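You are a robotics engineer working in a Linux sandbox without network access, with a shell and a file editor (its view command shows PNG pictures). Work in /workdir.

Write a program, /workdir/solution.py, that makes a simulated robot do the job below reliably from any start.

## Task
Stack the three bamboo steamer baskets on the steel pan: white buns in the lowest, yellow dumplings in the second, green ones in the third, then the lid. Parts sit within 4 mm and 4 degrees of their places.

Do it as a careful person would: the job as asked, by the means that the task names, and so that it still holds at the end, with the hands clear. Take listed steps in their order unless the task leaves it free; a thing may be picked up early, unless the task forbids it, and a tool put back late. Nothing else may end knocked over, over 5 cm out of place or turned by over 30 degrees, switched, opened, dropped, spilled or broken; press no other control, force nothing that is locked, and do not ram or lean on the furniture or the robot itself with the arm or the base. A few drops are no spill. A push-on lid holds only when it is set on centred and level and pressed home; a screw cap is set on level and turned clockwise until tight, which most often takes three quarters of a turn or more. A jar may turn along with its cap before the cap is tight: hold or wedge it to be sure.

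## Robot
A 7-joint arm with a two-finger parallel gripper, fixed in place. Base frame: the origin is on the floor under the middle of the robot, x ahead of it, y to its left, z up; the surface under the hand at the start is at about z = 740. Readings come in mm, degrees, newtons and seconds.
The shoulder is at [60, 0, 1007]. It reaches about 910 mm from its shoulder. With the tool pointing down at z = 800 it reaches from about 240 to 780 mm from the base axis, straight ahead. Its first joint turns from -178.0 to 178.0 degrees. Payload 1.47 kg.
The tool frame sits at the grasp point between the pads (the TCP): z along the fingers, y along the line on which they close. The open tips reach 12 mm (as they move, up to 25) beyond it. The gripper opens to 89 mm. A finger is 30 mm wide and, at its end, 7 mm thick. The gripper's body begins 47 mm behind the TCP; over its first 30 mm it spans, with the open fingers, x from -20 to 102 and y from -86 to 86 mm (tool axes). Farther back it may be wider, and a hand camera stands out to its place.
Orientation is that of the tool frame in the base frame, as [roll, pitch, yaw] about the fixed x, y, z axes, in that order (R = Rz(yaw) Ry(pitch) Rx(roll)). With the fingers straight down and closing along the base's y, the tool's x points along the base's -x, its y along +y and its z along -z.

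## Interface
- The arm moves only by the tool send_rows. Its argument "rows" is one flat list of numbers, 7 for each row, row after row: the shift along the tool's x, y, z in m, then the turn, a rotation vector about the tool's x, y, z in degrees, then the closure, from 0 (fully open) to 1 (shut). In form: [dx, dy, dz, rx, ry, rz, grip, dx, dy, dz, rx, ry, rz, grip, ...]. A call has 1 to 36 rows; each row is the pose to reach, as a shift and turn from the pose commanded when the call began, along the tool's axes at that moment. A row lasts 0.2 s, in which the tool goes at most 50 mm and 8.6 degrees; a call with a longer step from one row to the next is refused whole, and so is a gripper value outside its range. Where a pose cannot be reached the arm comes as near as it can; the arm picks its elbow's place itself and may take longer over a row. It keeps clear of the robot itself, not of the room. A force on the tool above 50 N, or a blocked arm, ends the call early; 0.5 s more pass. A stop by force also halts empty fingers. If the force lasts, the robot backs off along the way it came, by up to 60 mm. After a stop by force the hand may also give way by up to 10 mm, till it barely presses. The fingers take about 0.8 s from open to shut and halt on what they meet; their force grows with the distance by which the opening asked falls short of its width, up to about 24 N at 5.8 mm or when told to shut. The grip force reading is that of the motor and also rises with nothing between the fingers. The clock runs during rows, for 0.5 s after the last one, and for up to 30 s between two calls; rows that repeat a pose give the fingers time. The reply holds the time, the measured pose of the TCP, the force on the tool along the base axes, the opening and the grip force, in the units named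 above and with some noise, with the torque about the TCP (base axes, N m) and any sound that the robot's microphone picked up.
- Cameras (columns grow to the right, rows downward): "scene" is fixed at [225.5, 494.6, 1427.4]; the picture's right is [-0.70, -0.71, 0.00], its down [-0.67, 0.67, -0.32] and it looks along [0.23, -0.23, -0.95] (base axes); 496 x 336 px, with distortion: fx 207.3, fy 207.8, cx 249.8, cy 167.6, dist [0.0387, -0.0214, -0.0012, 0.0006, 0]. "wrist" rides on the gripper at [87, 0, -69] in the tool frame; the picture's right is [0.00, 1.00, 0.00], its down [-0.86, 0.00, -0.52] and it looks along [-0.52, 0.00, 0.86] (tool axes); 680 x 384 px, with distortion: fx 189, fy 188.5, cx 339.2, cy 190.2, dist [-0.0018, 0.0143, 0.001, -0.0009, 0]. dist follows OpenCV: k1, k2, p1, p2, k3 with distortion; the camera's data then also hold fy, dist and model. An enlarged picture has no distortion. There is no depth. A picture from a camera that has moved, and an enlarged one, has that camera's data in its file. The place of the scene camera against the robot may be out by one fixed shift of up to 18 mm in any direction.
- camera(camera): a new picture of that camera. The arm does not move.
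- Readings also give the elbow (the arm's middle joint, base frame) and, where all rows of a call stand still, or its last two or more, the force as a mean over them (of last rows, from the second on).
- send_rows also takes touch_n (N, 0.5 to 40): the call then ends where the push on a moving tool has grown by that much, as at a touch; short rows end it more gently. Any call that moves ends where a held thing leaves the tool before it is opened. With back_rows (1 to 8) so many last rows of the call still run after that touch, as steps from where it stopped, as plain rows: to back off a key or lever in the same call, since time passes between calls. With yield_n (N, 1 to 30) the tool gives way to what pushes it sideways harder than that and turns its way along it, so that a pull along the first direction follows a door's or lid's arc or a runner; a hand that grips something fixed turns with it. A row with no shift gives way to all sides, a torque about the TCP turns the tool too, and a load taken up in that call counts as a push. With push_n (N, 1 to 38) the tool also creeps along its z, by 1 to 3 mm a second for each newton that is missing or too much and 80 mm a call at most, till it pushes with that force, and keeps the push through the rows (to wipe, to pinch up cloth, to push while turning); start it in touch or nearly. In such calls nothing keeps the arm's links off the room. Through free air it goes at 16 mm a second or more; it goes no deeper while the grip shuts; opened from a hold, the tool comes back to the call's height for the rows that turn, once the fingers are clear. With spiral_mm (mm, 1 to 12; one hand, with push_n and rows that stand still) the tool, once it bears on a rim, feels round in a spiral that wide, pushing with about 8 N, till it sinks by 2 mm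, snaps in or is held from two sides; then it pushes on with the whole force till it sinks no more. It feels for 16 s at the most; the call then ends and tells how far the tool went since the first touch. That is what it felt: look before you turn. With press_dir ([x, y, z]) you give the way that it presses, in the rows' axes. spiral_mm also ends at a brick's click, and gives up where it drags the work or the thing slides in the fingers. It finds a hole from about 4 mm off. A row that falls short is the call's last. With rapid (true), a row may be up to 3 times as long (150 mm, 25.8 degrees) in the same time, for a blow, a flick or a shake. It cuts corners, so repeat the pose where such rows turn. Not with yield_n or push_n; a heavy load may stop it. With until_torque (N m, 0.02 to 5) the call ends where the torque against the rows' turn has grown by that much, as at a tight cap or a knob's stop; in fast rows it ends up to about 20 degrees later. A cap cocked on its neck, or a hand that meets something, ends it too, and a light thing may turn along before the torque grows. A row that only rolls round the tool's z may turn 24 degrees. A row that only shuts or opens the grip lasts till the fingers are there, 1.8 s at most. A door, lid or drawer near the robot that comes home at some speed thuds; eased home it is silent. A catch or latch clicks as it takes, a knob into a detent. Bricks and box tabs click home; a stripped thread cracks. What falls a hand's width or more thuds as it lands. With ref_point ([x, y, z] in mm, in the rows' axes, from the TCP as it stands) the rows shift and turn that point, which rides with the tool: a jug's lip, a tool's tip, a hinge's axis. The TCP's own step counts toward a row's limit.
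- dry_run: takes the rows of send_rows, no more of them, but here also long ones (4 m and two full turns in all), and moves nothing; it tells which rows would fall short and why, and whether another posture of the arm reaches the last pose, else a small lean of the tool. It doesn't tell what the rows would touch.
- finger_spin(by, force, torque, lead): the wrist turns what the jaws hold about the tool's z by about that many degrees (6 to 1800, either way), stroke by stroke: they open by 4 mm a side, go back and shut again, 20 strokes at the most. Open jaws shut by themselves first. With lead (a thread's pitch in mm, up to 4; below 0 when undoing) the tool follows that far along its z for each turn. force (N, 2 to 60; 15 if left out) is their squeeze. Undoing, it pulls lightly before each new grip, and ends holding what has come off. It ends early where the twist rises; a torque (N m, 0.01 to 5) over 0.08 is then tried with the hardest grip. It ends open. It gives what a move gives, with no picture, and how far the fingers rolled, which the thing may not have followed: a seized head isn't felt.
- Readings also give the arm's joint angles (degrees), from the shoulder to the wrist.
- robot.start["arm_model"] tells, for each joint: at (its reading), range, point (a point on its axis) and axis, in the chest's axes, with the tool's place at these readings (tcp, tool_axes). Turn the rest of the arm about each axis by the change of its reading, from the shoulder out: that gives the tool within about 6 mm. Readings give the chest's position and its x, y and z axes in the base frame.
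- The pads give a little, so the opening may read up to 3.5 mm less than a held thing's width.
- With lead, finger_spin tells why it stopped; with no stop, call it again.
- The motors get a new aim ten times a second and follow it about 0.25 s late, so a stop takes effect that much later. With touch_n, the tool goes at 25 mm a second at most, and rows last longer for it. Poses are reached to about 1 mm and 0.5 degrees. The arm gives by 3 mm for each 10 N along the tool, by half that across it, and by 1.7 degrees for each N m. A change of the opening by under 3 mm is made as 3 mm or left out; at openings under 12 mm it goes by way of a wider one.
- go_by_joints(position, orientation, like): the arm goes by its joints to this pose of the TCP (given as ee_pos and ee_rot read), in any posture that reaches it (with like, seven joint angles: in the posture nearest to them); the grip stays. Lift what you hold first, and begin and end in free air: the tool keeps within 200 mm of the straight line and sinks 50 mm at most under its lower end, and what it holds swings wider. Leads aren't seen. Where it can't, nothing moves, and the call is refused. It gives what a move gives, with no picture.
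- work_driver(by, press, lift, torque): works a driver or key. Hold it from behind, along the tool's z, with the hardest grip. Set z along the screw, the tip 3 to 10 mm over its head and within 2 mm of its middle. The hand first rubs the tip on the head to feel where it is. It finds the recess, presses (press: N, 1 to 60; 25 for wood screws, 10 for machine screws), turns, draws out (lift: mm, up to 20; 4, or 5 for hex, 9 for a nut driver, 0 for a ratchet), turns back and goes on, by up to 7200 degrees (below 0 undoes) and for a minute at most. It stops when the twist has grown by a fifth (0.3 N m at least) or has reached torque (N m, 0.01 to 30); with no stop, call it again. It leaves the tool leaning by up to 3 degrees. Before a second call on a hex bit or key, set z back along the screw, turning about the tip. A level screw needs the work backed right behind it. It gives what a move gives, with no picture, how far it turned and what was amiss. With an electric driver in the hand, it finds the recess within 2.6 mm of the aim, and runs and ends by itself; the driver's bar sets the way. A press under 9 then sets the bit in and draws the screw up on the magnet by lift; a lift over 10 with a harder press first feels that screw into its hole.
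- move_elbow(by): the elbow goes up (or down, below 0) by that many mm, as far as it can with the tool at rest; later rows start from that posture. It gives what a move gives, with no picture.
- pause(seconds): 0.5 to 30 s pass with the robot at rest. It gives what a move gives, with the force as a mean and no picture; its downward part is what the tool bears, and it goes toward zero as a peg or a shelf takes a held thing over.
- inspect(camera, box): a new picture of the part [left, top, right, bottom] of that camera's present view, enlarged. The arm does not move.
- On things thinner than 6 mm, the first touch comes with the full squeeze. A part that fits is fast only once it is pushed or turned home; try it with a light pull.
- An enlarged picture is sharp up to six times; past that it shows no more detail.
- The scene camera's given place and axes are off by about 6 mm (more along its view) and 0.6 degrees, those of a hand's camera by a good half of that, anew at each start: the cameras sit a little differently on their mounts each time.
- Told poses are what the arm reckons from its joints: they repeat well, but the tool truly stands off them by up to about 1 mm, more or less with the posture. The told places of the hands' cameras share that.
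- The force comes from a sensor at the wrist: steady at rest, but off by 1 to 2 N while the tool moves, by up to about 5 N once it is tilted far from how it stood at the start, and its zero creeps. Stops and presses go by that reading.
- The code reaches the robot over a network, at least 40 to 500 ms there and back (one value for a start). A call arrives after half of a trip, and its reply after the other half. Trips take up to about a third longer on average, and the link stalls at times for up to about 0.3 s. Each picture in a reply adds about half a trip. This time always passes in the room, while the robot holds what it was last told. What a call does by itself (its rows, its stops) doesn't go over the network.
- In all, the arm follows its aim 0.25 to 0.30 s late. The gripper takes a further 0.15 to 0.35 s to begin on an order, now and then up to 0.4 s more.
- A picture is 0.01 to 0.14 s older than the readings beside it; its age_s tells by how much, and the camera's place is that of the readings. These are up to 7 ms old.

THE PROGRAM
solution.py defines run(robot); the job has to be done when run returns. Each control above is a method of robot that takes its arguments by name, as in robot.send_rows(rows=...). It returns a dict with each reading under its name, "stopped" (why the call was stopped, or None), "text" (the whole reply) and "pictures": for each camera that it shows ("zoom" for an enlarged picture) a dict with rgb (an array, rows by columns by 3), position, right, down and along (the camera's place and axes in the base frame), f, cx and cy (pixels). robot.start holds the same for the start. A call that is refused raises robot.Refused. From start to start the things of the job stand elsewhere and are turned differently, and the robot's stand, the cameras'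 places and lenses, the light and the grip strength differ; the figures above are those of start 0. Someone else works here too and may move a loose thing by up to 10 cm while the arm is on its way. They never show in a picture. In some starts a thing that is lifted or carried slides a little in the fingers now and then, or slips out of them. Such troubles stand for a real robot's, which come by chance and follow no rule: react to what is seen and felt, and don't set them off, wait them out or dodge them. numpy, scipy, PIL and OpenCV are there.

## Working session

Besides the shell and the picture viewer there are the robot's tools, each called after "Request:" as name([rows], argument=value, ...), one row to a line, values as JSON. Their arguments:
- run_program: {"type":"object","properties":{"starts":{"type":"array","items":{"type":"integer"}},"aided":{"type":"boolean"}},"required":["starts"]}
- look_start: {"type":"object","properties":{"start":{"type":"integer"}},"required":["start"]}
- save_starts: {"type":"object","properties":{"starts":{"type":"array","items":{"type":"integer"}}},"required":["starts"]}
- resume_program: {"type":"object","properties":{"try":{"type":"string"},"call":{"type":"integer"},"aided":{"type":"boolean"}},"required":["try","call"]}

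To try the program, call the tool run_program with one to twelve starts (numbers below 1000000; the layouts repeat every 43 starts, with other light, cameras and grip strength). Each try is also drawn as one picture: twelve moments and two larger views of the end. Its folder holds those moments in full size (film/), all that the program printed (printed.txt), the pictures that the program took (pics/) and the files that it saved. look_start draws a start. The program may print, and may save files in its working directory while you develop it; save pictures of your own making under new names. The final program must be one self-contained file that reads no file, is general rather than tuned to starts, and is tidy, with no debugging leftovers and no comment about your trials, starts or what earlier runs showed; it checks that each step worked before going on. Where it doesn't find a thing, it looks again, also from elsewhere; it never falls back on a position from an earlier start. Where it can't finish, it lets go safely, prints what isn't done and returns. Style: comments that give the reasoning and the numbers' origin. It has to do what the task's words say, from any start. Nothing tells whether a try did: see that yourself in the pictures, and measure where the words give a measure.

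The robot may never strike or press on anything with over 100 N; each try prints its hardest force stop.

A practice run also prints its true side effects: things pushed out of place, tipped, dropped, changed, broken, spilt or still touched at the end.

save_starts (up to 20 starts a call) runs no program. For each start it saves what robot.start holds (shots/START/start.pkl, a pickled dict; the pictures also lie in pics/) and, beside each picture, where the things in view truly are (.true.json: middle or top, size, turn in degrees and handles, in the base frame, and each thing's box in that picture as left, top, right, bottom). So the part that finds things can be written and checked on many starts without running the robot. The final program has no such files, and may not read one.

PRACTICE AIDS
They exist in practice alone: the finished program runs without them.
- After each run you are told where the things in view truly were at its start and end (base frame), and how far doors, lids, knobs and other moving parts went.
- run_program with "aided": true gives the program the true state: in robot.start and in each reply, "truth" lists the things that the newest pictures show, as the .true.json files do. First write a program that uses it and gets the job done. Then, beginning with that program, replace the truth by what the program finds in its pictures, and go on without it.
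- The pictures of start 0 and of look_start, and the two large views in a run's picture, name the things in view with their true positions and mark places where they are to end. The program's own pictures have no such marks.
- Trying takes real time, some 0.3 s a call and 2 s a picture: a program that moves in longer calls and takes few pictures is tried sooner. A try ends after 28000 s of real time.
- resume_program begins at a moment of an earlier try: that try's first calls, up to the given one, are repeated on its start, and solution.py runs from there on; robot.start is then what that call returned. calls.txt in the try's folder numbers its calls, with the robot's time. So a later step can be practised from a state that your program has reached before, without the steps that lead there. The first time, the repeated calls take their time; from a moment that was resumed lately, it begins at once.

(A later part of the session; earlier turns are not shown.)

Request:
run_program(starts=[9,15,18,21,33,6], aided=true)

```text
start 9: the program ran to its end; ended at 412 s after 200 calls; force stops 0; side effects: none; picture: runs/021_start9/film.png
truly, at the start (base frame, mm): steel steamer pan middle [419.0, 454.0, 767.0], turned -7.0 degrees; bamboo basket middle [425.0, 188.0, 768.0], turned -47.0 degrees; pork bun middle [243.0, 661.0, 759.0], turned -70.0 degrees; pork bun middle [305.0, 553.0, 759.0], turned -58.0 degrees; pork bun middle [237.0, 585.0, 759.0], turned -46.0 degrees; bamboo basket middle [563.0, 312.0, 768.0], turned -10.0 degrees; open dumpling middle [174.0, 621.0, 760.0], turned -70.0 degrees; open dumpling middle [236.0, 513.0, 760.0], turned -58.0 degrees; open dumpling middle [116.0, 590.0, 760.0], turned -46.0 degrees;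 open dumpling middle [173.0, 549.0, 760.0], turned -34.0 degrees; bamboo basket middle [644.0, 112.0, 768.0], turned 51.0 degrees; crescent dumpling middle [166.0, 481.0, 758.0], turned -70.0 degrees; crescent dumpling middle [66.0, 539.0, 758.0], turned -58.0 degrees; crescent dumpling middle [105.0, 463.0, 758.0], turned -46.0 degrees; woven steamer lid middle [289.0, 324.0, 766.0], turned 142.0 degrees; dim sum leaflet middle [598.0, 632.0, 873.0], turned -47.0 degrees
truly, at the end (base frame, mm): steel steamer pan middle [419.0, 454.0, 767.0], turned -7.0 degrees; bamboo basket middle [425.0, 188.0, 768.0], turned -47.0 degrees; pork bun middle [413.0, 424.0, 812.0], turned 72.0 degrees; pork bun middle [446.0, 467.0, 812.0], turned 25.0 degrees; pork bun middle [391.0, 475.0, 812.0], turned 22.0 degrees; bamboo basket middle [419.0, 455.0, 863.0], turned -6.0 degrees; open dumpling middle [174.0, 621.0, 760.0], turned -70.0 degrees; open dumpling middle [236.0, 513.0, 760.0], turned -58.0 degrees; open dumpling middle [116.0, 590.0, 760.0], turned -46.0 degrees; open dumpling middle [173.0, 549.0, 760.0], turned -34.0 degrees; bamboo basket middle [418.0, 455.0, 814.0], turned 174.0 degrees; crescent dumpling middle [166.0, 482.0, 758.0], turned -70.0 degrees; crescent dumpling middle [66.0, 539.0, 758.0], turned -58.0 degrees; crescent dumpling middle [105.0, 463.0, 758.0], turned -46.0 degrees; woven steamer lid middle [289.0, 324.0, 766.0], turned 142.0 degrees; blue dim sum tray middle [183.0, 555.0, 746.0], turned -60.0 degrees
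126 yellow dumpling: it is no longer where it was; trying again
133 yellow dumpling: it is no longer where it was; trying again
140 yellow dumpling: it is no longer where it was; trying again
147 yellow dumpling: it is no longer where it was; trying again
154 yellow dumpling: it is no longer where it was; trying again
161 yellow dumpling: it is no longer where it was; trying again
168 yellow dumpling: it is no longer where it was; trying again
175 yellow dumpling: it is no longer where it was; trying again
182 yellow dumpling: it is no longer where it was; trying again
189 yellow dumpling: it is no longer where it was; trying again
196 yellow dumpling: it is no longer where it was; trying again
199 Stopped: the yellow dumpling does not get into its place. Not done: yellow dumpling, basket, green dumpling, lid.
calls 200 pics 83 real 183 cpu 24

start 15: the program ran to its end; ended at 752 s after 297 calls; force stops 0; side effects: none; picture: runs/021_start15/film.png
truly, at the start (base frame, mm): steel steamer pan middle [595.0, 419.0, 767.0], turned -7.0 degrees; bamboo basket middle [588.0, 164.0, 768.0], turned -45.0 degrees; pork bun middle [362.0, 663.0, 759.0], turned -46.0 degrees; pork bun middle [462.0, 590.0, 759.0], turned -34.0 degrees; pork bun middle [387.0, 592.0, 759.0], turned -22.0 degrees; bamboo basket middle [733.0, 288.0, 768.0], turned -20.0 degrees; open dumpling middle [315.0, 599.0, 760.0], turned -46.0 degrees; open dumpling middle [415.0, 526.0, 760.0], turned -34.0 degrees; open dumpling middle [275.0, 547.0, 760.0], turned -22.0 degrees; open dumpling middle [343.0, 532.0, 760.0], turned -10.0 degrees; bamboo basket middle [809.0, 158.0, 768.0], turned -3.0 degrees; crescent dumpling middle [364.0, 468.0, 758.0], turned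 -46.0 degrees; crescent dumpling middle [250.0, 480.0, 758.0], turned -34.0 degrees; crescent dumpling middle [316.0, 427.0, 758.0], turned -22.0 degrees; woven steamer lid middle [430.0, 318.0, 766.0], turned 132.0 degrees
truly, at the end (base frame, mm): steel steamer pan middle [595.0, 419.0, 767.0], turned -7.0 degrees; bamboo basket middle [596.0, 418.0, 912.0], turned -7.0 degrees; bamboo basket middle [596.0, 418.0, 863.0], turned -7.0 degrees; bamboo basket middle [596.0, 418.0, 814.0], turned -8.0 degrees; woven steamer lid middle [597.0, 419.0, 959.0], turned 173.0 degrees; dim sum leaflet middle [812.0, 547.0, 873.0], turned -40.0 degrees; blue dim sum tray middle [350.0, 542.0, 746.0], turned -36.0 degrees
48 white bun: it is no longer where it was; trying again
74 white bun: the fingers met something on the way down; trying again
297 Done: the steamer is stacked and closed.
calls 297 pics 100 real 302 cpu 19

start 18: the program ran to its end; ended at 829 s after 344 calls; force stops 0; side effects: none; picture: runs/021_start18/film.png
truly, at the start (base frame, mm): steel steamer pan middle [595.0, 419.0, 767.0], turned -7.0 degrees; bamboo basket middle [584.0, 164.0, 768.0], turned -45.0 degrees; pork bun middle [417.0, 639.0, 759.0], turned -67.0 degrees; pork bun middle [485.0, 535.0, 759.0], turned -55.0 degrees; pork bun middle [415.0, 563.0, 759.0], turned -43.0 degrees; bamboo basket middle [733.0, 288.0, 768.0], turned -20.0 degrees; open dumpling middle [350.0, 595.0, 760.0], turned -67.0 degrees; open dumpling middle [418.0, 491.0, 760.0], turned -55.0 degrees; open dumpling middle [294.0, 561.0, 760.0], turned -43.0 degrees; open dumpling middle [353.0, 523.0, 760.0], turned -31.0 degrees; bamboo basket middle [847.0, 128.0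, 768.0], turned 29.0 degrees; crescent dumpling middle [350.0, 455.0, 758.0], turned -67.0 degrees; crescent dumpling middle [247.0, 507.0, 758.0], turned -55.0 degrees; crescent dumpling middle [290.0, 434.0, 758.0], turned -43.0 degrees; woven steamer lid middle [460.0, 290.0, 766.0], turned 134.0 degrees; blue dim sum tray middle [363.0, 529.0, 746.0], turned -57.0 degrees
truly, at the end (base frame, mm): steel steamer pan middle [595.0, 419.0, 767.0], turned -7.0 degrees; bamboo basket middle [598.0, 421.0, 912.0], turned -6.0 degrees; bamboo basket middle [596.0, 421.0, 863.0], turned -5.0 degrees; bamboo basket middle [596.0, 421.0, 814.0], turned -7.0 degrees; woven steamer lid middle [598.0, 421.0, 959.0], turned 173.0 degrees; dim sum leaflet middle [783.0, 561.0, 873.0], turned -47.0 degrees; blue dim sum tray middle [363.0, 529.0, 746.0], turned -57.0 degrees
176 yellow dumpling: it is not in the fingers; trying again
189 yellow dumpling: it is not in the fingers; trying again
265 green dumpling: the fingers met something on the way down; trying again
270 green dumpling: the fingers met something on the way down; trying again
275 green dumpling: the fingers met something on the way down; trying again
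280 green dumpling: the fingers met something on the way down; trying again
285 green dumpling: the fingers met something on the way down; trying again
290 green dumpling: the fingers met something on the way down; trying again
344 Done: the steamer is stacked and closed.
calls 344 pics 113 real 334 cpu 22

start 21: the program ran to its end; ended at 628 s after 271 calls; force stops 0; side effects: none; picture: runs/021_start21/film.png
truly, at the start (base frame, mm): steel steamer pan middle [419.0, 525.0, 767.0], turned -7.0 degrees; bamboo basket middle [423.0, 243.0, 768.0], turned -42.0 degrees; pork bun middle [183.0, 777.0, 759.0], turned -39.0 degrees; pork bun middle [291.0, 716.0, 759.0], turned -27.0 degrees; pork bun middle [216.0, 709.0, 759.0], turned -15.0 degrees; bamboo basket middle [558.0, 387.0, 768.0], turned -27.0 degrees; open dumpling middle [144.0, 707.0, 760.0], turned -39.0 degrees; open dumpling middle [252.0, 646.0, 760.0], turned -27.0 degrees; open dumpling middle [111.0, 651.0, 760.0], turned -15.0 degrees; open dumpling middle [180.0, 644.0, 760.0], turned -3.0 degrees; bamboo basket middle [582.0, 144.0, 768.0], turned -140.0 degrees; crescent dumpling middle [209.0, 583.0, 758.0], turned -39.0 degrees; crescent dumpling middle [94.0, 581.0, 758.0], turned -27.0 degrees; crescent dumpling middle [166.0, 536.0, 758.0], turned -15.0 degrees; woven steamer lid middle [311.0, 357.0, 766.0], turned 133.0 degrees; red gift box right front ear middle [-117.0, 756.0, 741.0], turned to -0.0 degrees (shut 90.0, open 0.0)
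truly, at the end (base frame, mm): steel steamer pan middle [419.0, 525.0, 767.0], turned -7.0 degrees; bamboo basket middle [421.0, 524.0, 912.0], turned -8.0 degrees; bamboo basket middle [420.0, 524.0, 814.0], turned -8.0 degrees; bamboo basket middle [421.0, 523.0, 863.0], turned 171.0 degrees; woven steamer lid middle [421.0, 524.0, 959.0], turned 172.0 degrees; dim sum leaflet middle [613.0, 669.0, 873.0], turned -45.0 degrees
truly, parts that move: red gift box right front ear turns from 90 (shut) to 0 (open) degrees: -0 at the start, -0 to -0 on the way, -0 at the end
271 Done: the steamer is stacked and closed.
calls 271 pics 92 real 269 cpu 18

start 33: the program ran to its end; ended at 670 s after 293 calls; force stops 0; side effects: none; picture: runs/021_start33/film.png
truly, at the start (base frame, mm): steel steamer pan middle [560.0, 454.0, 767.0], turned -7.0 degrees; bamboo basket middle [576.0, 161.0, 768.0], turned -43.0 degrees; pork bun middle [356.0, 678.0, 759.0], turned -49.0 degrees; pork bun middle [451.0, 599.0, 759.0], turned -37.0 degrees; pork bun middle [376.0, 605.0, 759.0], turned -25.0 degrees; bamboo basket middle [712.0, 329.0, 768.0], turned -11.0 degrees; open dumpling middle [305.0, 616.0, 760.0], turned -49.0 degrees; open dumpling middle [400.0, 537.0, 760.0], turned -37.0 degrees; open dumpling middle [262.0, 567.0, 760.0], turned -25.0 degrees; open dumpling middle [329.0, 548.0, 760.0], turned -13.0 degrees; bamboo basket middle [743.0, 70.0, 768.0], turned 33.0 degrees; crescent dumpling middle [346.0, 483.0, 758.0], turned -49.0 degrees; crescent dumpling middle [233.0, 501.0, 758.0], turned -37.0 degrees; crescent dumpling middle [296.0, 444.0, 758.0], turned -25.0 degrees; woven steamer lid middle [440.0, 307.0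, 766.0], turned 133.0 degrees; blue dim sum tray middle [337.0, 557.0, 746.0], turned -39.0 degrees
truly, at the end (base frame, mm): steel steamer pan middle [560.0, 454.0, 767.0], turned -7.0 degrees; bamboo basket middle [560.0, 456.0, 912.0], turned -8.0 degrees; bamboo basket middle [561.0, 456.0, 814.0], turned -7.0 degrees; bamboo basket middle [560.0, 456.0, 863.0], turned 173.0 degrees; woven steamer lid middle [559.0, 456.0, 959.0], turned 172.0 degrees; dim sum leaflet middle [768.0, 605.0, 873.0], turned -43.0 degrees; blue dim sum tray middle [337.0, 557.0, 746.0], turned -39.0 degrees
68 white bun: stopped in row 5: the held thing left the tool; the commanded pose is now the measured one; trying again
293 Done: the steamer is stacked and closed.
calls 293 pics 97 real 276 cpu 18

start 6: the program ran to its end; ended at 496 s after 239 calls; force stops 0; side effects: none; picture: runs/021_start6/film.png
truly, at the start (base frame, mm): steel steamer pan middle [560.0, 454.0, 767.0], turned -7.0 degrees; bamboo basket middle [561.0, 190.0, 768.0], turned -43.0 degrees; pork bun middle [360.0, 666.0, 759.0], turned -60.0 degrees; pork bun middle [439.0, 570.0, 759.0], turned -48.0 degrees; pork bun middle [366.0, 591.0, 759.0], turned -36.0 degrees; bamboo basket middle [701.0, 328.0, 768.0], turned -25.0 degrees; open dumpling middle [298.0, 615.0, 760.0], turned -60.0 degrees; open dumpling middle [377.0, 519.0, 760.0], turned -48.0 degrees; open dumpling middle [247.0, 575.0, 760.0], turned -36.0 degrees; open dumpling middle [309.0, 543.0, 760.0], turned -24.0 degrees; bamboo basket middle [756.0, 125.0, 768.0], turned -141.0 degrees; crescent dumpling middle [314.0, 476.0, 758.0], turned -60.0 degrees; crescent dumpling middle [206.0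, 516.0, 758.0], turned -48.0 degrees; crescent dumpling middle [257.0, 448.0, 758.0], turned -36.0 degrees; woven steamer lid middle [450.0, 307.0, 766.0], turned 138.0 degrees
truly, at the end (base frame, mm): steel steamer pan middle [560.0, 454.0, 767.0], turned -7.0 degrees; bamboo basket middle [561.0, 190.0, 768.0], turned -43.0 degrees; pork bun middle [539.0, 474.0, 812.0], turned -8.0 degrees; pork bun middle [559.0, 421.0, 812.0], turned -154.0 degrees; pork bun middle [594.0, 467.0, 812.0], turned 150.0 degrees; bamboo basket middle [562.0, 454.0, 814.0], turned -7.0 degrees; open dumpling middle [531.0, 446.0, 862.0], turned -89.0 degrees; open dumpling middle [572.0, 423.0, 862.0], turned -18.0 degrees; open dumpling middle [247.0, 575.0, 760.0], turned -36.0 degrees; open dumpling middle [309.0, 543.0, 760.0], turned -24.0 degrees; bamboo basket middle [562.0, 454.0, 863.0], turned -7.0 degrees; crescent dumpling middle [314.0, 476.0, 758.0], turned -60.0 degrees; crescent dumpling middle [206.0, 516.0, 758.0], turned -48.0 degrees; crescent dumpling middle [257.0, 448.0, 758.0], turned -36.0 degrees; woven steamer lid middle [450.0, 307.0, 766.0], turned 138.0 degrees; dim sum leaflet middle [727.0, 625.0, 873.0], turned -48.0 degrees
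36 basket: it is no longer where it was; trying again
82 white bun: stopped in row 6: the held thing left the tool; the commanded pose is now the measured one; trying again
162 yellow dumpling: it is no longer where it was; trying again
169 yellow dumpling: it is no longer where it was; trying again
176 yellow dumpling: it is no longer where it was; trying again
183 yellow dumpling: it is no longer where it was; trying again
190 yellow dumpling: it is no longer where it was; trying again
214 yellow dumpling: it is no longer where it was; trying again
221 yellow dumpling: it is no longer where it was; trying again
228 yellow dumpling: it is no longer where it was; trying again
235 yellow dumpling: it is no longer where it was; trying again
238 Stopped: the yellow dumpling does not get into its place. Not done: yellow dumpling, basket, green dumpling, lid.
calls 239 pics 91 real 221 cpu 22
```

```bash
cd /workdir; for d in runs/021*; do echo $d; grep -E "NEW|STOP|TEXT|PRINT|cal " $d/trace.txt | cut -c1-220; done
```

```text
runs/021_start15
16 cal [4, 4, 4, 4, 4] miss 0.07 [0.83, 1.12, 0.36, 0.01, 0.08, -0.17] cast [0.  1.6 7.3]
47 NEW pork bun [355.0, 634.0, 759.0] yaw -45.0 tilt 0
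48 PRINT white bun: it is no longer where it was; trying again
74 PRINT white bun: the fingers met something on the way down; trying again
138 STOP stopped in row 2: the held thing left the tool; the commanded pose is now the measured one [-0.1, -0.1, 0.1] 30.4
155 STOP stopped in row 2: the held thing left the tool; the commanded pose is now the measured one [-0.1, -0.1, 0.2] 30.8
172 STOP stopped in row 2: the held thing left the tool; the commanded pose is now the measured one [-0.4, -0.5, 0.1] 30.8
295 TEXT time_s: 748.6 | ee_pos: [595.9, 418.6, 1018.8] | ee_rot: [-180.0, -2.6, -6.6] | force: [-0.4, -0.1, -0.3] | wrist_torque: [0.0, -0.06, -0.01] | finger_gap: 46.4 | grasp_force: 0.1 | joint angles: [41.5, 56.2, -1
297 PRINT Done: the steamer is stacked and closed.
runs/021_start18
17 cal [4, 3, 4, 4, 4] miss 0.08 [0.88, 0.61, -0.05, 0.01, -0.2, -0.18] cast [ 0.  -2.9 -1.2]
142 STOP stopped in row 2: the held thing left the tool; the commanded pose is now the measured one [-0.7, 0.4, -0.4] 30.4
172 STOP stopped in row 2: the held thing left the tool; the commanded pose is now the measured one [-0.3, 0.6, -0.4] 30.8
176 PRINT yellow dumpling: it is not in the fingers; trying again
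189 PRINT yellow dumpling: it is not in the fingers; trying again
265 PRINT green dumpling: the fingers met something on the way down; trying again
270 PRINT green dumpling: the fingers met something on the way down; trying again
275 PRINT green dumpling: the fingers met something on the way down; trying again
280 PRINT green dumpling: the fingers met something on the way down; trying again
285 PRINT green dumpling: the fingers met something on the way down; trying again
290 PRINT green dumpling: the fingers met something on the way down; trying again
342 TEXT time_s: 826.5 | ee_pos: [593.8, 420.3, 1024.6] | ee_rot: [180.0, -3.2, -7.3] | force: [-0.4, 0.8, -0.2] | wrist_torque: [-0.11, -0.07, -0.02] | finger_gap: 46.4 | grasp_force: 0.0 | joint angles: [36.9, 55.2, 9.
344 PRINT Done: the steamer is stacked and closed.
runs/021_start21
16 cal [4, 4, 4, 4, 4] miss 0.33 [0.15, 0.69, -0.99, -0.15, -0.14, 0.17] cast [0.  3.2 2.6]
66 STOP stopped in row 2: the held thing left the tool; the commanded pose is now the measured one [-0.4, -0.1, 0.1] 41.6
153 STOP stopped in row 2: the held thing left the tool; the commanded pose is now the measured one [-0.4, -0.1, 0.2] 30.4
271 PRINT Done: the steamer is stacked and closed.
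runs/021_start33
16 cal [4, 4, 4, 4, 4] miss 0.10 [2.55, -2.64, 1.93, 0.0, 0.05, -0.02] cast [0.  2.6 5.3]
50 STOP stopped in row 2: the held thing left the tool; the commanded pose is now the measured one [0.3, -0.1, 0.5] 41.2
68 STOP stopped in row 5: the held thing left the tool; the commanded pose is now the measured one [0.5, 0.0, 0.7] 48.3
68 PRINT white bun: stopped in row 5: the held thing left the tool; the commanded pose is now the measured one; trying again
82 STOP stopped in row 1: the held thing left the tool; the commanded pose is now the measured one [-0.2, 0.1, 0.2] 42.0
168 STOP stopped in row 2: the held thing left the tool; the commanded pose is now the measured one [-0.2, 0.2, 0.7] 30.9
293 PRINT Done: the steamer is stacked and closed.
runs/021_start6
17 cal [4, 3, 4, 4, 4] miss 0.09 [-0.08, 2.06, -1.17, -0.01, 0.03, 0.07] cast [0.  3.6 6.2]
35 NEW bamboo basket [692.0, 265.0, 768.0] yaw -26.0 tilt 0
36 PRINT basket: it is no longer where it was; trying again
64 STOP stopped in row 2: the held thing left the tool; the commanded pose is now the measured one [0.1, -0.1, 0.6] 40.8
82 STOP stopped in row 6: the held thing left the tool; the commanded pose is now the measured one [0.1, 0.0, 0.3] 39.9
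82 PRINT white bun: stopped in row 6: the held thing left the tool; the commanded pose is now the measured one; trying again
111 STOP stopped in row 2: the held thing left the tool; the commanded pose is now the measured one [-0.3, 0.0, 1.3] 40.8
162 PRINT yellow dumpling: it is no longer where it was; trying again
169 PRINT yellow dumpling: it is no longer where it was; trying again
176 PRINT yellow dumpling: it is no longer where it was; trying again
183 PRINT yellow dumpling: it is no longer where it was; trying again
190 PRINT yellow dumpling: it is no longer where it was; trying again
214 PRINT yellow dumpling: it is no longer where it was; trying again
221 PRINT yellow dumpling: it is no longer where it was; trying again
228 PRINT yellow dumpling: it is no longer where it was; trying again
235 PRINT yellow dumpling: it is no longer where it was; trying again
238 PRINT Stopped: the yellow dumpling does not get into its place. Not done: yellow dumpling, basket, green dumpling, lid.
runs/021_start9
18 cal [4, 4, 4, 4, 4] miss 0.11 [0.48, 2.26, 4.96, 0.22, 0.03, 0.13] cast [ 0.  -1.7  2.2]
75 STOP stopped in row 2: the held thing left the tool; the commanded pose is now the measured one [0.1, 0.2, -0.1] 42.0
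126 PRINT yellow dumpling: it is no longer where it was; trying again
133 PRINT yellow dumpling: it is no longer where it was; trying again
140 PRINT yellow dumpling: it is no longer where it was; trying again
147 PRINT yellow dumpling: it is no longer where it was; trying again
154 PRINT yellow dumpling: it is no longer where it was; trying again
161 PRINT yellow dumpling: it is no longer where it was; trying again
168 PRINT yellow dumpling: it is no longer where it was; trying again
175 PRINT yellow dumpling: it is no longer where it was; trying again
182 PRINT yellow dumpling: it is no longer where it was; trying again
189 PRINT yellow dumpling: it is no longer where it was; trying again
196 PRINT yellow dumpling: it is no longer where it was; trying again
199 PRINT Stopped: the yellow dumpling does not get into its place. Not done: yellow dumpling, basket, green dumpling, lid.
```

```bash
cd /workdir; ls; wc -l src/*.py dev/*.py; cat src/a_base.py
```

```text
dev
pics
runs
shots
solution.py
src
start0
   220 src/a_base.py
   328 src/b_vision.py
   155 src/c_arm.py
   132 src/d_plan.py
   405 src/e_job.py
     6 dev/common.py
    64 dev/dbg.py
    22 dev/e1.py
    32 dev/e2.py
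    21 dev/e3.py
    21 dev/e4.py
    48 dev/e5.py
    22 dev/e6.py
    13 dev/e7.py
    27 dev/e8.py
    15 dev/env.py
    14 dev/lay.py
    14 dev/lay2.py
    35 dev/lib0.py
    33 dev/lib1.py
    21 dev/mont.py
    12 dev/mz.py
    27 dev/rect.py
    37 dev/rect2.py
     9 dev/show.py
     6 dev/sub.py
    13 dev/surv.py
    28 dev/t1.py
    18 dev/t2.py
    10 dev/t3.py
    28 dev/t4.py
    14 dev/v1.py
    21 dev/v2.py
    34 dev/v3.py
    57 dev/v4.py
    18 dev/v5.py
  1980 total
"""Build the dim sum steamer: pan, basket, buns, basket, yellow dumplings, basket, green dumplings, lid.

Everything is found with the wrist camera, which is first calibrated on the spot. Each thing is
looked at again right before it is gripped and after it is set down, and is gripped anew if it
does not sit as the leaflet draws it. Lengths are in mm and angles in degrees.

A pose is a 4x4 matrix with z up. A thing's origin is the middle of its foot. The hand's origin
is the TCP, with x towards the wrist camera and y along the line on which the fingers close.
"""
from dataclasses import dataclass

import cv2
import numpy as np
from scipy.ndimage import gaussian_filter1d
from scipy.optimize import least_squares
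from scipy.spatial import ConvexHull
from scipy.spatial.transform import Rotation


class Trouble(Exception):
    """The job cannot be finished."""


    """A step did not work out: look again and repeat it."""


# ---------------------------------------------------------------- geometry

def pose(x=0.0, y=0.0, z=0.0, yaw=0.0, lean=0.0, roll=0.0):
    """Poses from numbers or arrays. A positive lean raises the +x side, a positive roll the +y side."""
    x, y, z, yaw, lean, roll = np.broadcast_arrays(x, y, z, yaw, lean, roll)
    angles = np.stack([yaw, -lean, roll], -1).reshape(-1, 3)
    out = np.zeros(x.shape + (4, 4))
    out[..., :3, :3] = Rotation.from_euler("ZYX", angles, degrees=True).as_matrix().reshape(x.shape + (3, 3))
    out[..., 3] = np.stack([x, y, z, np.ones(x.shape)], -1)
    return out


def numbers(at):
    """x, y, z, yaw, lean and roll of one pose."""
    yaw, pitch, roll = Rotation.from_matrix(at[:3, :3]).as_euler("ZYX", degrees=True)
    return np.array([*at[:3, 3], yaw, -pitch, roll])


def moved(at, points):
    """Points of a pose's own frame in the base frame (for many poses: one set for each)."""
    return points @ np.swapaxes(at[..., :3, :3], -1, -2) + at[..., None, :3, 3]


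def raised(at, by):
    return pose(z=by) @ at


def yaw_of(at):
    return np.degrees(np.arctan2(at[..., 1, 0], at[..., 0, 0]))


def tilt_of(at):
    return np.degrees(np.arccos(np.clip(at[..., 2, 2], -1, 1)))


def apart(a, b):
    """Level distance between two poses."""
    return np.linalg.norm(a[..., :2, 3] - b[..., :2, 3], axis=-1)


def wrap(angle, period=360):
    return (angle + period / 2) % period - period / 2


def unit(angle):
    """Level unit vectors at these headings."""
    a = np.radians(angle)
    return np.stack([np.cos(a), np.sin(a), np.zeros_like(a)], -1)


def every(*choices):
    """All combinations of the choices, as one flat array for each."""
    return [grid.ravel() for grid in np.meshgrid(*choices, indexing="ij")]


# ---------------------------------------------------------------- the things

@dataclass(frozen=True, eq=False)
class Kind:
    name: str
    count: int
    radius: float
    height: float
    solids: tuple        # upright shapes that bound it; see `solid`
    period: float = 0    # the turn after which it looks the same; 0 if it is round
    rings: tuple = ()    # (radius, height) of the circular edges that show from above
    width: float = 0     # between the pads, not squeezed
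    hold: float = 0      # the opening asked for to hold it
    slack: tuple = ()    # how much wider the fingers may open to pass over it, the roomiest first
    tips: float = 0      # the fingertips' height over its foot when it is gripped
    places: tuple = (0,)  # headings of its places on the stack, from the pan's x axis
    spread: float = 0    # their distance from the stack's axis


def solid(radius, top, a=0j, b=0j, hollow=-99):
    """All that is lower than `top` and between `hollow` and `radius` from the line a-b (x + iy)."""
    return a, b, hollow, radius, top


# Sizes are measured on the things. The places are read off the leaflet's drawings: the pan's handles
# lie along its y axis, and so do the baskets' slats. Food dents at 7 N; its holds give about 3 N.
# A green dumpling is widest at its foot and has to be gripped there. A yellow one is gripped high, so
# that the thick part of the fingers passes over its neighbours.
PAN = Kind("pan", 1, 79, 54, (solid(79, 54), solid(13, 42, -12 + 95j, 12 + 95j), solid(13, 42, -12 - 95j, 12 - 95j)),
           180, ((78.4, 54), (64.9, 54), (62.8, 52)))
BASKET = Kind("basket", 3, 69, 57, (solid(69.5, 57, hollow=62),),
              180, ((69.3, 57), (64.2, 57), (62.6, 55)), width=8, slack=(22,), tips=29)
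LID = Kind("lid", 1, 69, 53, (solid(69.5, 30), solid(13, 53)),
           180, ((69.2, 24.5), (64.2, 24.5)), width=26, slack=(20,), tips=33)
BUN = Kind("white bun", 3, 22, 31, (solid(22.3, 18), solid(18, 25), solid(10, 31)),
           width=44, hold=40.5, slack=(10, 5), tips=3.5, places=(-90, 30, 150), spread=32)
YELLOW = Kind("yellow dumpling", 4, 16.5, 32, (solid(16.5, 27), solid(8, 32)), 0, ((11.5, 27), (3.2, 31.5)),
              width=33, hold=30.6, slack=(10, 5), tips=11, places=(-67.5, 22.5, 112.5, 202.5), spread=32)
GREEN = Kind("green dumpling", 3, 26, 28, (solid(14, 14, -5, 5), solid(9, 14, -17, 17), solid(6, 28, -15, 15)), 360,
             width=28, hold=24.5, slack=(10, 4), tips=2.3, places=(-90, 30, 150), spread=33.5)
CORNERS = (98 + 143j, -98 + 143j, -98 - 143j, 98 - 143j)
TRAY = Kind("tray", 1, 176, 12, tuple(solid(2, 12, CORNERS[i - 1], CORNERS[i]) for i in range(4)), 180)
FOODS = (BUN, YELLOW, GREEN)

COUNTER = 740            # the counter's height, as the job gives it
NEST = 8                 # a basket's or the lid's foot sinks this far into what is under it
BASKET_FLOOR = 11        # top of the slats over the foot
WALL_MIDDLE = 65.3       # radius at which flat pads meet a basket's wall
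DOT_HEIGHT = 31.3        # middle of the red dot on a yellow dumpling
TRAY_HALF = (100, 145)   # half the tray's width and length
TRAY_FLOOR = 4


@dataclass(eq=False)
class Thing:
    kind: Kind
    at: np.ndarray

    def solids(self):
        rows = np.array(self.kind.solids, complex)
        rows[:, :2] = rows[:, :2] * np.exp(1j * np.radians(yaw_of(self.at))) + complex(*self.at[:2, 3])
        rows[:, 4] += self.at[2, 3] + self.kind.radius * np.sin(np.radians(tilt_of(self.at)))
        return rows


def envelope(kind):
    """Points of a round cage that holds a thing: its lower edge first, then its upper edge."""
    ring = unit(np.arange(0, 360, 15)) * kind.radius
    return np.vstack([ring, ring + (0, 0, kind.rings[0][1] if kind is LID else kind.height)])


def distances(points, solids):
    """For each point and each solid: how far beside it and how far over it the point is (below 0 within)."""
    a, b = solids[:, 0], solids[:, 1]
    hollow, radius, top = solids[:, 2:].real.T
    offset = (points[..., 0] + 1j * points[..., 1])[..., None] - a
    share = np.clip((offset * np.conj(b - a)).real / (np.abs(b - a) ** 2 + 1e-9), 0, 1)
    distance = np.abs(offset - share * (b - a))
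    return np.maximum(distance - radius, hollow - distance), points[..., 2, None] - top


def bun_body():
    """Points on a bun: a dome, widest 9 mm over its flat foot."""
    around, rise = every(np.arange(0, 360, 10), np.radians(np.arange(-30, 90, 10)))
    radius = 22.3 * np.cos(rise) ** np.where(rise > 0, 0.85, 1)
    return unit(around) * radius[:, None] + np.outer(9 + np.where(rise > 0, 19, 18) * np.sin(rise), (0, 0, 1))


def green_body():
    """Points on a green dumpling: long along x, bulging towards -y, with a crest on top."""
    along = np.sin(np.linspace(-np.pi / 2, np.pi / 2, 25))
    full = np.maximum(1 - along ** 2, 0)
    x, middle, half, crest = 25.2 * along, 3.5 - 3.9 * full, 14 * full ** 0.46, 24.5 * full ** 0.41
    layers = [(side * wide, z) for side in (-1, 1) for wide, z in ((0.85, 0), (1, 4.3), (0.94, 4.3 + 0.24 * crest))]
    return np.vstack([np.c_[x, middle + wide * half, z + 0 * x] for wide, z in layers + [(0, 4.3 + crest)]])


BODIES = {BUN: bun_body(), GREEN: green_body()}


# ---------------------------------------------------------------- the hand's shape

OPEN = 88.8                          # widest opening; the opening falls linearly with the closure
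TOOL = np.diag([1.0, -1, -1, 1])     # turns the hand's frame into the robot's tool frame, and back


def tip_length(gap):
    """How far the fingertips reach under the TCP; they swing on links (measured by touch)."""
    return np.interp(gap, (0, 13, 27, 34, 44, 58, 71, 89), (24.5, 25, 24.8, 24.6, 23.8, 21.6, 18.4, 12.3))


def finger_boxes(gap):
    """Both fingers as boxes (low corner, high corner); they thicken in steps from the tip up."""
    tip, steps = -tip_length(gap), ((7, 0, 17), (10.5, 17, 40), (15.5, 40, 55), (28, 55, 70), (42, 70, 85))
    return [((-15, side * gap / 2, tip + low), (15, side * (gap / 2 + thick), tip + high))
            for side in (-1, 1) for thick, low, high in steps]


# The gripper's body, the camera, the box opposite the camera and the wrist.
BODY_BOXES = [((-25, -55, 47), (25, 55, 70)), ((25, -22, 47), (105, 22, 70)),
              ((-70, -22, 65), (-25, 22, 70)), ((-50, -55, 100), (50, 55, 160))]


def undersides(boxes, step):
    """Points on the boxes' lower faces, which is where the hand would meet things that stand on the counter."""
    def spaced(a, b):
        return np.linspace(a, b, int(np.ceil(abs(b - a) / step)) + 1)
    return np.vstack([np.column_stack(every(spaced(low[0], high[0]), spaced(low[1], high[1]), [low[2]]))
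                      for low, high in boxes])


def hand_points(gap):
    """Points of the slim ends of the fingers, and points of the bulk above them."""
    boxes = finger_boxes(gap)
    slim = [box for box in boxes if box[0][2] + tip_length(gap) < 50]
    return undersides(slim, 7.5), undersides([box for box in boxes if box not in slim] + BODY_BOXES, 22)
```

```bash
cd /workdir; cat src/b_vision.py
```

```text
# ---------------------------------------------------------------- pictures

def log_colours(rgb):
    """Brightness, red over green and green over blue, as logarithms: the last two ignore light and shade."""
    level = np.log(cv2.GaussianBlur(rgb.astype(np.float32), (0, 0), 0.7) + 6)
    return np.dstack([level.mean(2), level[..., 0] - level[..., 1], level[..., 1] - level[..., 2]])


def colour_cast(picture):
    """The camera's cast. Counter and walls are grey and fill most of a wide picture."""
    colours = log_colours(picture["rgb"])
    rows, columns = colours.shape[:2]
    cast = np.median(colours[:rows * 3 // 5, columns // 7:-columns // 7], axis=(0, 1))
    return cast * np.float32([0, 1, 1])


# Measured (red over green, green over blue): bamboo (0.2, 0.37), tray (-0.14, -0.24), bun (0.02, 0.05),
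# green dumpling (-0.2, 0.5), a yellow dumpling's pink top (0.2, 0.07) and its red dot (0.76, 0.65).
def is_bamboo(c):
    return (c[..., 1] > 0.04) & (c[..., 1] < 0.45) & (c[..., 2] > 0.2) & (c[..., 2] < 0.7)


def is_blue(c):
    return c[..., 1] + c[..., 2] < -0.19


def is_grey(c):
    return (np.abs(c[..., 1]) < 0.12) & (c[..., 2] > -0.1) & (c[..., 2] < 0.2)


def is_green(c):
    return (c[..., 1] < -0.06) & (c[..., 2] > 0.2)


def is_pink(c):
    return (c[..., 1] > 0.08) & (c[..., 1] > c[..., 2] - 0.03)


def is_dot(c):
    return (c[..., 1] > 0.48) & (c[..., 2] > 0.25)


def camera_pose(picture):
    at = np.eye(4)
    at[:3] = np.column_stack([picture[key] for key in ("right", "down", "along", "position")])
    return at


def pixels(picture, camera, points):
    """Where points show in a picture taken from this camera pose, and their depth."""
    local = (points - camera[:3, 3]) @ camera[:3, :3]
    depth = np.maximum(local[..., 2], 1.0)
    # The lens model only holds within the picture, whose corners lie about 2.1 focal lengths out.
    x, y = np.clip(local[..., 0] / depth, -2.2, 2.2), np.clip(local[..., 1] / depth, -2.2, 2.2)
    k1, k2, p1, p2, k3 = picture.get("dist", (0,) * 5)
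    r2 = x * x + y * y
    gain = 1 + r2 * (k1 + r2 * (k2 + r2 * k3))
    x, y = x * gain + 2 * p1 * x * y + p2 * (r2 + 2 * x * x), y * gain + 2 * p2 * x * y + p1 * (r2 + 2 * y * y)
    return np.stack([picture["cx"] + picture["f"] * x, picture["cy"] + picture.get("fy", picture["f"]) * y], -1), depth


class View:
    """A picture with its camera; `mount` is the camera's true pose within the pose that the robot tells."""

    def __init__(self, picture, cast, mount=np.eye(4)):
        self.picture = picture
        self.camera = camera_pose(picture) @ mount
        self.colours = log_colours(picture["rgb"]) - cast
        self.clear = np.ones(self.colours.shape[:2], np.float32)

    def project(self, points):
        return pixels(self.picture, self.camera, points)[0]

    def grain(self, points):
        """The size of a pixel at these points."""
        return pixels(self.picture, self.camera, points)[1] / self.picture["f"]

    def hide(self, points):
        """Disregard the part of the picture that a convex body of these points covers."""
        cv2.fillConvexPoly(self.clear, cv2.convexHull(self.project(points).astype(np.int32)), 0.0)

    def sample(self, points):
        """Colours at a 2D array of points, and whether each point is in clear view."""
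        where = self.project(points).astype(np.float32)
        return (cv2.remap(self.colours, where, None, cv2.INTER_LINEAR, borderMode=cv2.BORDER_REPLICATE),
                cv2.remap(self.clear, where, None, cv2.INTER_LINEAR) > 0.99)


class Plan:
    """A view redrawn as if seen straight from above, true to scale at the height of `centre`."""

    def __init__(self, view, centre, half, step):
        self.step = step
        offsets = np.arange(-half, half + step / 2, step)
        self.x, self.y = np.meshgrid(offsets, offsets)
        self.points = np.dstack([self.x, self.y, 0 * self.x]) + centre
        self.colours, self.seen = view.sample(self.points)

    def slopes(self, blur):
        """Gradients of the three colour channels as complex numbers, whose angle is a heading."""
        smooth = cv2.GaussianBlur(self.colours, (0, 0), blur / self.step)
        dy, dx = np.gradient(smooth, self.step, axis=(0, 1))
        return dx + 1j * dy

    def blobs(self, mask, least, most):
        """The points of each connected patch whose area lies in this range."""
        count, labels, stats, _ = cv2.connectedComponentsWithStats((mask & self.seen).astype(np.uint8))
        return [self.points[labels == i] for i in range(1, count)
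                if least <= stats[i, cv2.CC_STAT_AREA] * self.step ** 2 <= most]

    def circles(self, radii, least):
        """Centres round which the edges run along circles of these radii, the best first."""
        slopes = self.slopes(max(self.step, 1.0))
        # Squaring makes dark-to-light and light-to-dark alike; 0.012 per mm is the slope of mere grain.
        field = (slopes ** 2).sum(2) / ((np.abs(slopes) ** 2).sum(2) + 0.012 ** 2) * self.seen
        n = int(max(radii) / self.step) + 3
        offset = self.step * (np.arange(-n, n + 1) + 1j * np.arange(-n, n + 1)[:, None])
        band = sum(np.exp(-((np.abs(offset) - r) / (1.5 * self.step)) ** 2) for r in radii)
        band /= band.sum()
        kernel = band * np.exp(2j * np.angle(offset))

        def summed(image, weights):
            return cv2.filter2D(image.astype(np.float32), -1, weights, borderType=cv2.BORDER_CONSTANT)
        share = summed(self.seen, band)
        score = (summed(field.real, kernel.real) + summed(field.imag, kernel.imag)) / np.maximum(share, 0.5)
        peaks = (score >= cv2.dilate(score, np.ones((n, n), np.uint8))) & (score > least)
        return self.points[peaks][np.argsort(-score[peaks])]


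# ---------------------------------------------------------------- finding things

def outline(view, kind, at):
    """A thing's edges in its own frame: points (station, edge, xyz) and an outward direction per station."""
    if kind.rings:
        normals = unit(np.arange(0, 360, 3.0))
        return np.stack([normals * r + (0, 0, z) for r, z in kind.rings], 1), normals
    body = BODIES[kind]
    corners = body[ConvexHull(view.project(moved(at, body))).vertices]
    corners = np.vstack([corners, corners[:1]])
    length = np.r_[0, np.cumsum(np.linalg.norm(np.diff(corners, axis=0), axis=1))]
    points = np.column_stack([np.interp(np.linspace(0, length[-1], 72, endpoint=False), length, c) for c in corners.T])
    eye = (np.linalg.inv(at) @ view.camera)[:3, 3]
    normals = np.cross(np.roll(points, -1, 0) - np.roll(points, 1, 0), points - eye)
    normals *= np.sign(((points - body.mean(0)) * normals).sum(1))[:, None] / np.linalg.norm(normals, axis=1)[:, None]
    return points[:, None], normals


def edge_offsets(view, points, normals, reach):
    """For each station: how far along its normal the edges fit best, how strong they are, and if it is in view."""
    grain = float(np.median(view.grain(points)))
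    step = max(0.15, 0.4 * grain)
    shifts = np.arange(-reach - 2 * grain - 1, reach + 2 * grain + 1, step)
    lines = points[:, :, None] + normals[:, None, None] * shifts[:, None]
    colours, seen = view.sample(lines.reshape(-1, len(shifts), 3))
    slope = gaussian_filter1d(colours, max(0.3, 0.8 * grain) / step, axis=1, order=1, mode="nearest") / step
    # The square root lets several faint edges in the right spacing outweigh a single strong one.
    strength = np.sqrt(np.linalg.norm(slope * (1, 1.5, 1.5), axis=2)).reshape(lines.shape[:3]).mean(1)
    best = np.argmax(strength * (np.abs(shifts) <= reach) * (1 - 0.2 * (shifts / reach) ** 2), axis=1)
    return shifts[best], strength[np.arange(len(best)), best], seen.reshape(lines.shape[:3]).all((1, 2))


# Which of a pose's six numbers a fit may change.
LEVEL, TURNED, RAISED, BETWEEN_PADS = (0, 1), (0, 1, 3), (0, 1, 2), (0, 2, 4)


def fit(view, kind, at, free=LEVEL, reaches=(7, 4, 2.5), frame=None):
    """Move a pose until the thing's edges lie on the picture's; along the axes of `frame`, or else level ones."""
    frame = pose(*at[:3, 3]) if frame is None else frame
    within, change = np.linalg.inv(frame) @ at, np.zeros(6)
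    for reach in reaches:
        own, normals = outline(view, kind, at)
        points, normals = moved(at, own), normals @ at[:3, :3].T
        offsets, _, seen = edge_offsets(view, points, normals, reach)
        if seen.mean() < 0.2:
            break
        own, points, normals, offsets = own[seen, 0], points[seen, 0], normals[seen], offsets[seen]
        found = view.project(points + normals * offsets[:, None])
        # Misses are taken across the edge in the picture, and scaled to mm at the thing.
        along = view.project(points + np.cross(normals, at[:3, 2]) * bool(kind.rings)) - view.project(points)
        out = view.project(points + normals) - view.project(points)
        out -= along * ((out * along).sum(1) / ((along ** 2).sum(1) + 1e-9))[:, None]
        out *= (view.grain(points) / np.linalg.norm(out, axis=1))[:, None]

        def misses(x):
            # The last unknown grows the outline: blur makes a bright thing look a little larger.
            change[list(free)] = x[:-1]
            shown = view.project(moved(frame @ pose(*change) @ within, own))
            return np.r_[((shown - found) * out).sum(1) + x[-1], 0.01 * x[:-1], x[-1] * (1 if free is LEVEL else 10)]
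        misses(least_squares(misses, np.r_[change[list(free)], 0], loss="cauchy", f_scale=reach / 6, x_scale=1.0,
                             xtol=1e-3, ftol=1e-4).x)
        at = frame @ pose(*change) @ within
    return at


def agreement(view, kind, at):
    """The share of a thing's outline along which the clearest edge for some way round lies on it."""
    own, normals = outline(view, kind, at)
    close = 0.8 + 0.6 * view.grain(at[:3, 3])
    offsets, _, seen = edge_offsets(view, moved(at, own), normals @ at[:3, :3].T, 4 * close)
    if seen.mean() < 0.2:
        return 0.0
    return np.mean(np.abs(offsets[seen] - np.clip(np.median(offsets[seen]), -close / 2, close / 2)) < close)


def share_of(view, test, at, radii, height):
    """The share of points on these circles round a pose whose colour passes a test."""
    colours, seen = view.sample(moved(at, np.stack([unit(np.arange(0, 360, 10)) * r + (0, 0, height) for r in radii])))
    return test(colours)[seen].mean() if seen.any() else 0.0


def looks_like(view, kind, at):
    """Whether the colours within a fitted outline are those of this kind of thing."""
    if kind is PAN:
        return min(share_of(view, is_grey, at, radii, PAN.height) for radii in ((68, 72, 76), (15, 30, 45, 60))) > 0.7
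    if kind is BUN:
        return share_of(view, is_grey, at, (4, 9, 14), 20) > 0.8
    if kind is YELLOW:
        return share_of(view, is_pink, at, (6, 8), 29) > 0.6
    if kind is GREEN:
        return share_of(view, is_green, at, (3, 7), 14) > 0.8
    rim = kind.rings[0][1]
    if share_of(view, is_bamboo, at, (66,), rim) < 0.7:
        return False
    # The lid is as bright as its rim all over; a basket's shaded inside is far darker (by about 0.6).
    colours, seen = view.sample(moved(at, np.stack([unit(np.arange(0, 360, 5)) * r + (0, 0, rim) for r in (66.5, 25, 35, 45, 50)])))
    if not seen[1:].any():
        return False
    hollow = np.median(colours[0, seen[0], 0]) - np.percentile(colours[1:, :, 0][seen[1:]], 30) > 0.25
    return hollow == (kind is BASKET)


def refind(view, kind, at, least=0.55):
    """The exact pose of a thing that stands within a few mm of this one, or None."""
    at = fit(view, kind, at, TURNED if kind is GREEN else LEVEL)
    return at if agreement(view, kind, at) > least and looks_like(view, kind, at) else None


def find(view, kind, centre, half):
    """Poses of all things of a kind that stand at the height of `centre` and within `half` of it."""
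    height = {BUN: 11, GREEN: 8, YELLOW: DOT_HEIGHT}.get(kind) or kind.rings[0][1]
    step = max(0.5 if kind is YELLOW else 1.0, (half + kind.radius) / 350)
    plan = Plan(view, np.add(centre, (0, 0, height)), half + kind.radius, step)
    if kind is YELLOW:
        guesses = [pose(*blob.mean(0)) for blob in plan.blobs(is_dot(plan.colours), 10, 110)]
    elif kind is GREEN:
        guesses = [pose(*blob.mean(0), long_axis(blob)) for blob in plan.blobs(is_green(plan.colours), 600, 2600)]
    else:
        radii = [BUN.radius + 0.7] if kind is BUN else [r for r, _ in kind.rings[:2]]
        guesses = [pose(*point) for point in plan.circles(radii, 0.3)[:12]]
    found = []
    for guess in guesses:
        guess = raised(guess, -height)
        if kind is GREEN:
            guess = right_way_round(view, guess)
        at = refind(view, kind, guess, 0.72)
        if at is not None and all(apart(at, other) > kind.radius / 2 for other in found):
            found.append(at)
    return found


def long_axis(points):
    spread = points[:, :2] - points[:, :2].mean(0)
    return np.degrees(np.angle(((spread[:, 0] + 1j * spread[:, 1]) ** 2).sum())) / 2


def right_way_round(view, at):
    """Of a green dumpling's two possible headings, the one whose bulge is on the side where the picture has it."""
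    def miss(trial):
        own, normals = outline(view, GREEN, trial)
        offsets, _, seen = edge_offsets(view, moved(trial, own), normals @ trial[:3, :3].T, 2.5)
        return np.minimum(np.abs(offsets - np.median(offsets)), 1.5)[seen].sum() / max(seen.sum(), 1)
    return min((fit(view, GREEN, at @ pose(yaw=turn), TURNED) for turn in (0, 180)), key=miss)


def edge_heading(view, at, height, radii, blur, fold):
    """The heading across the edges in a ring round a pose; they repeat `fold` times in a full turn."""
    plan = Plan(view, moved(at, np.array([[0, 0, height]]))[0], radii[1] + 3 * blur, 0.5)
    slope = plan.slopes(blur)[..., 0]
    radius = np.hypot(plan.x, plan.y)
    use = plan.seen & (radius >= radii[0]) & (radius < radii[1])
    return np.degrees(np.angle((np.abs(slope) ** 2 * np.exp(1j * fold * np.angle(slope)))[use].sum())) / fold


def handle_outline(view, kind, at):
    """The pan's two wire handles, laid out as `outline` does: both sides of each straight piece."""
    pieces = [((-14, 104.5), (14, 104.5)), ((20.5, 85), (18.5, 99)), ((-20.5, 85), (-18.5, 99))]
    points, normals = [], []
    for side in (-1, 1):
        for a, b in side * np.array(pieces):
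            normal = np.array([b[1] - a[1], a[0] - b[0], 0]) / np.linalg.norm(b - a)
            for p in np.linspace(a, b, 10):
                points.append([np.r_[p, 39] + normal * edge for edge in (-2.3, 2.3)])
                normals.append(normal)
    return np.array(points), np.array(normals)


def with_heading(view, kind, at):
    """The pose turned to the pan's handles, a basket's slats or the lid's weave, as seen from above."""
    if kind is BASKET:
        yaw = edge_heading(view, at, BASKET_FLOOR, (0, 46), 0.7, 2)
    elif kind is LID:
        # The weave's squares give the axes; its broad stripes, which run at 45 degrees, tell x from y.
        squares, stripes = edge_heading(view, at, 27, (20, 54), 0.5, 4), edge_heading(view, at, 27, (20, 50), 4, 2) + 45
        yaw = stripes + wrap(squares - stripes, 90)
    else:
        own, normals = handle_outline(view, kind, at)

        def strength_at(yaw):
            trial = pose(*at[:3, 3], yaw)
            _, strength, seen = edge_offsets(view, moved(trial, own), normals @ trial[:3, :3].T, 0.8)
            return (strength * seen).sum()
        yaw = max(np.arange(0, 180, 1.5), key=strength_at)
        yaw = max(yaw + np.arange(-1.5, 1.6, 0.25), key=strength_at)
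    q = numbers(at)
    return pose(*q[:3], yaw) if tilt_of(at) < 0.1 else at @ pose(yaw=yaw - q[3])


def find_tray(view, centre, half):
    """The tray's pose from its blue patch, or None unless its whole outline is in view."""
    plan = Plan(view, np.add(centre, (0, 0, TRAY.height - 2)), half, max(1.0, half / 400))
    blue = cv2.morphologyEx(is_blue(plan.colours).astype(np.uint8), cv2.MORPH_OPEN, np.ones((3, 3), np.uint8))
    for blob in plan.blobs(blue > 0, 25e3, 75e3):
        middle, size, yaw = cv2.minAreaRect(blob[:, :2].astype(np.float32))
        if np.abs(np.sort(size) - 2 * np.array(TRAY_HALF)).max() < 14:
            return pose(*middle, centre[2], yaw + 90 * (size[0] > size[1]))
    return None
```

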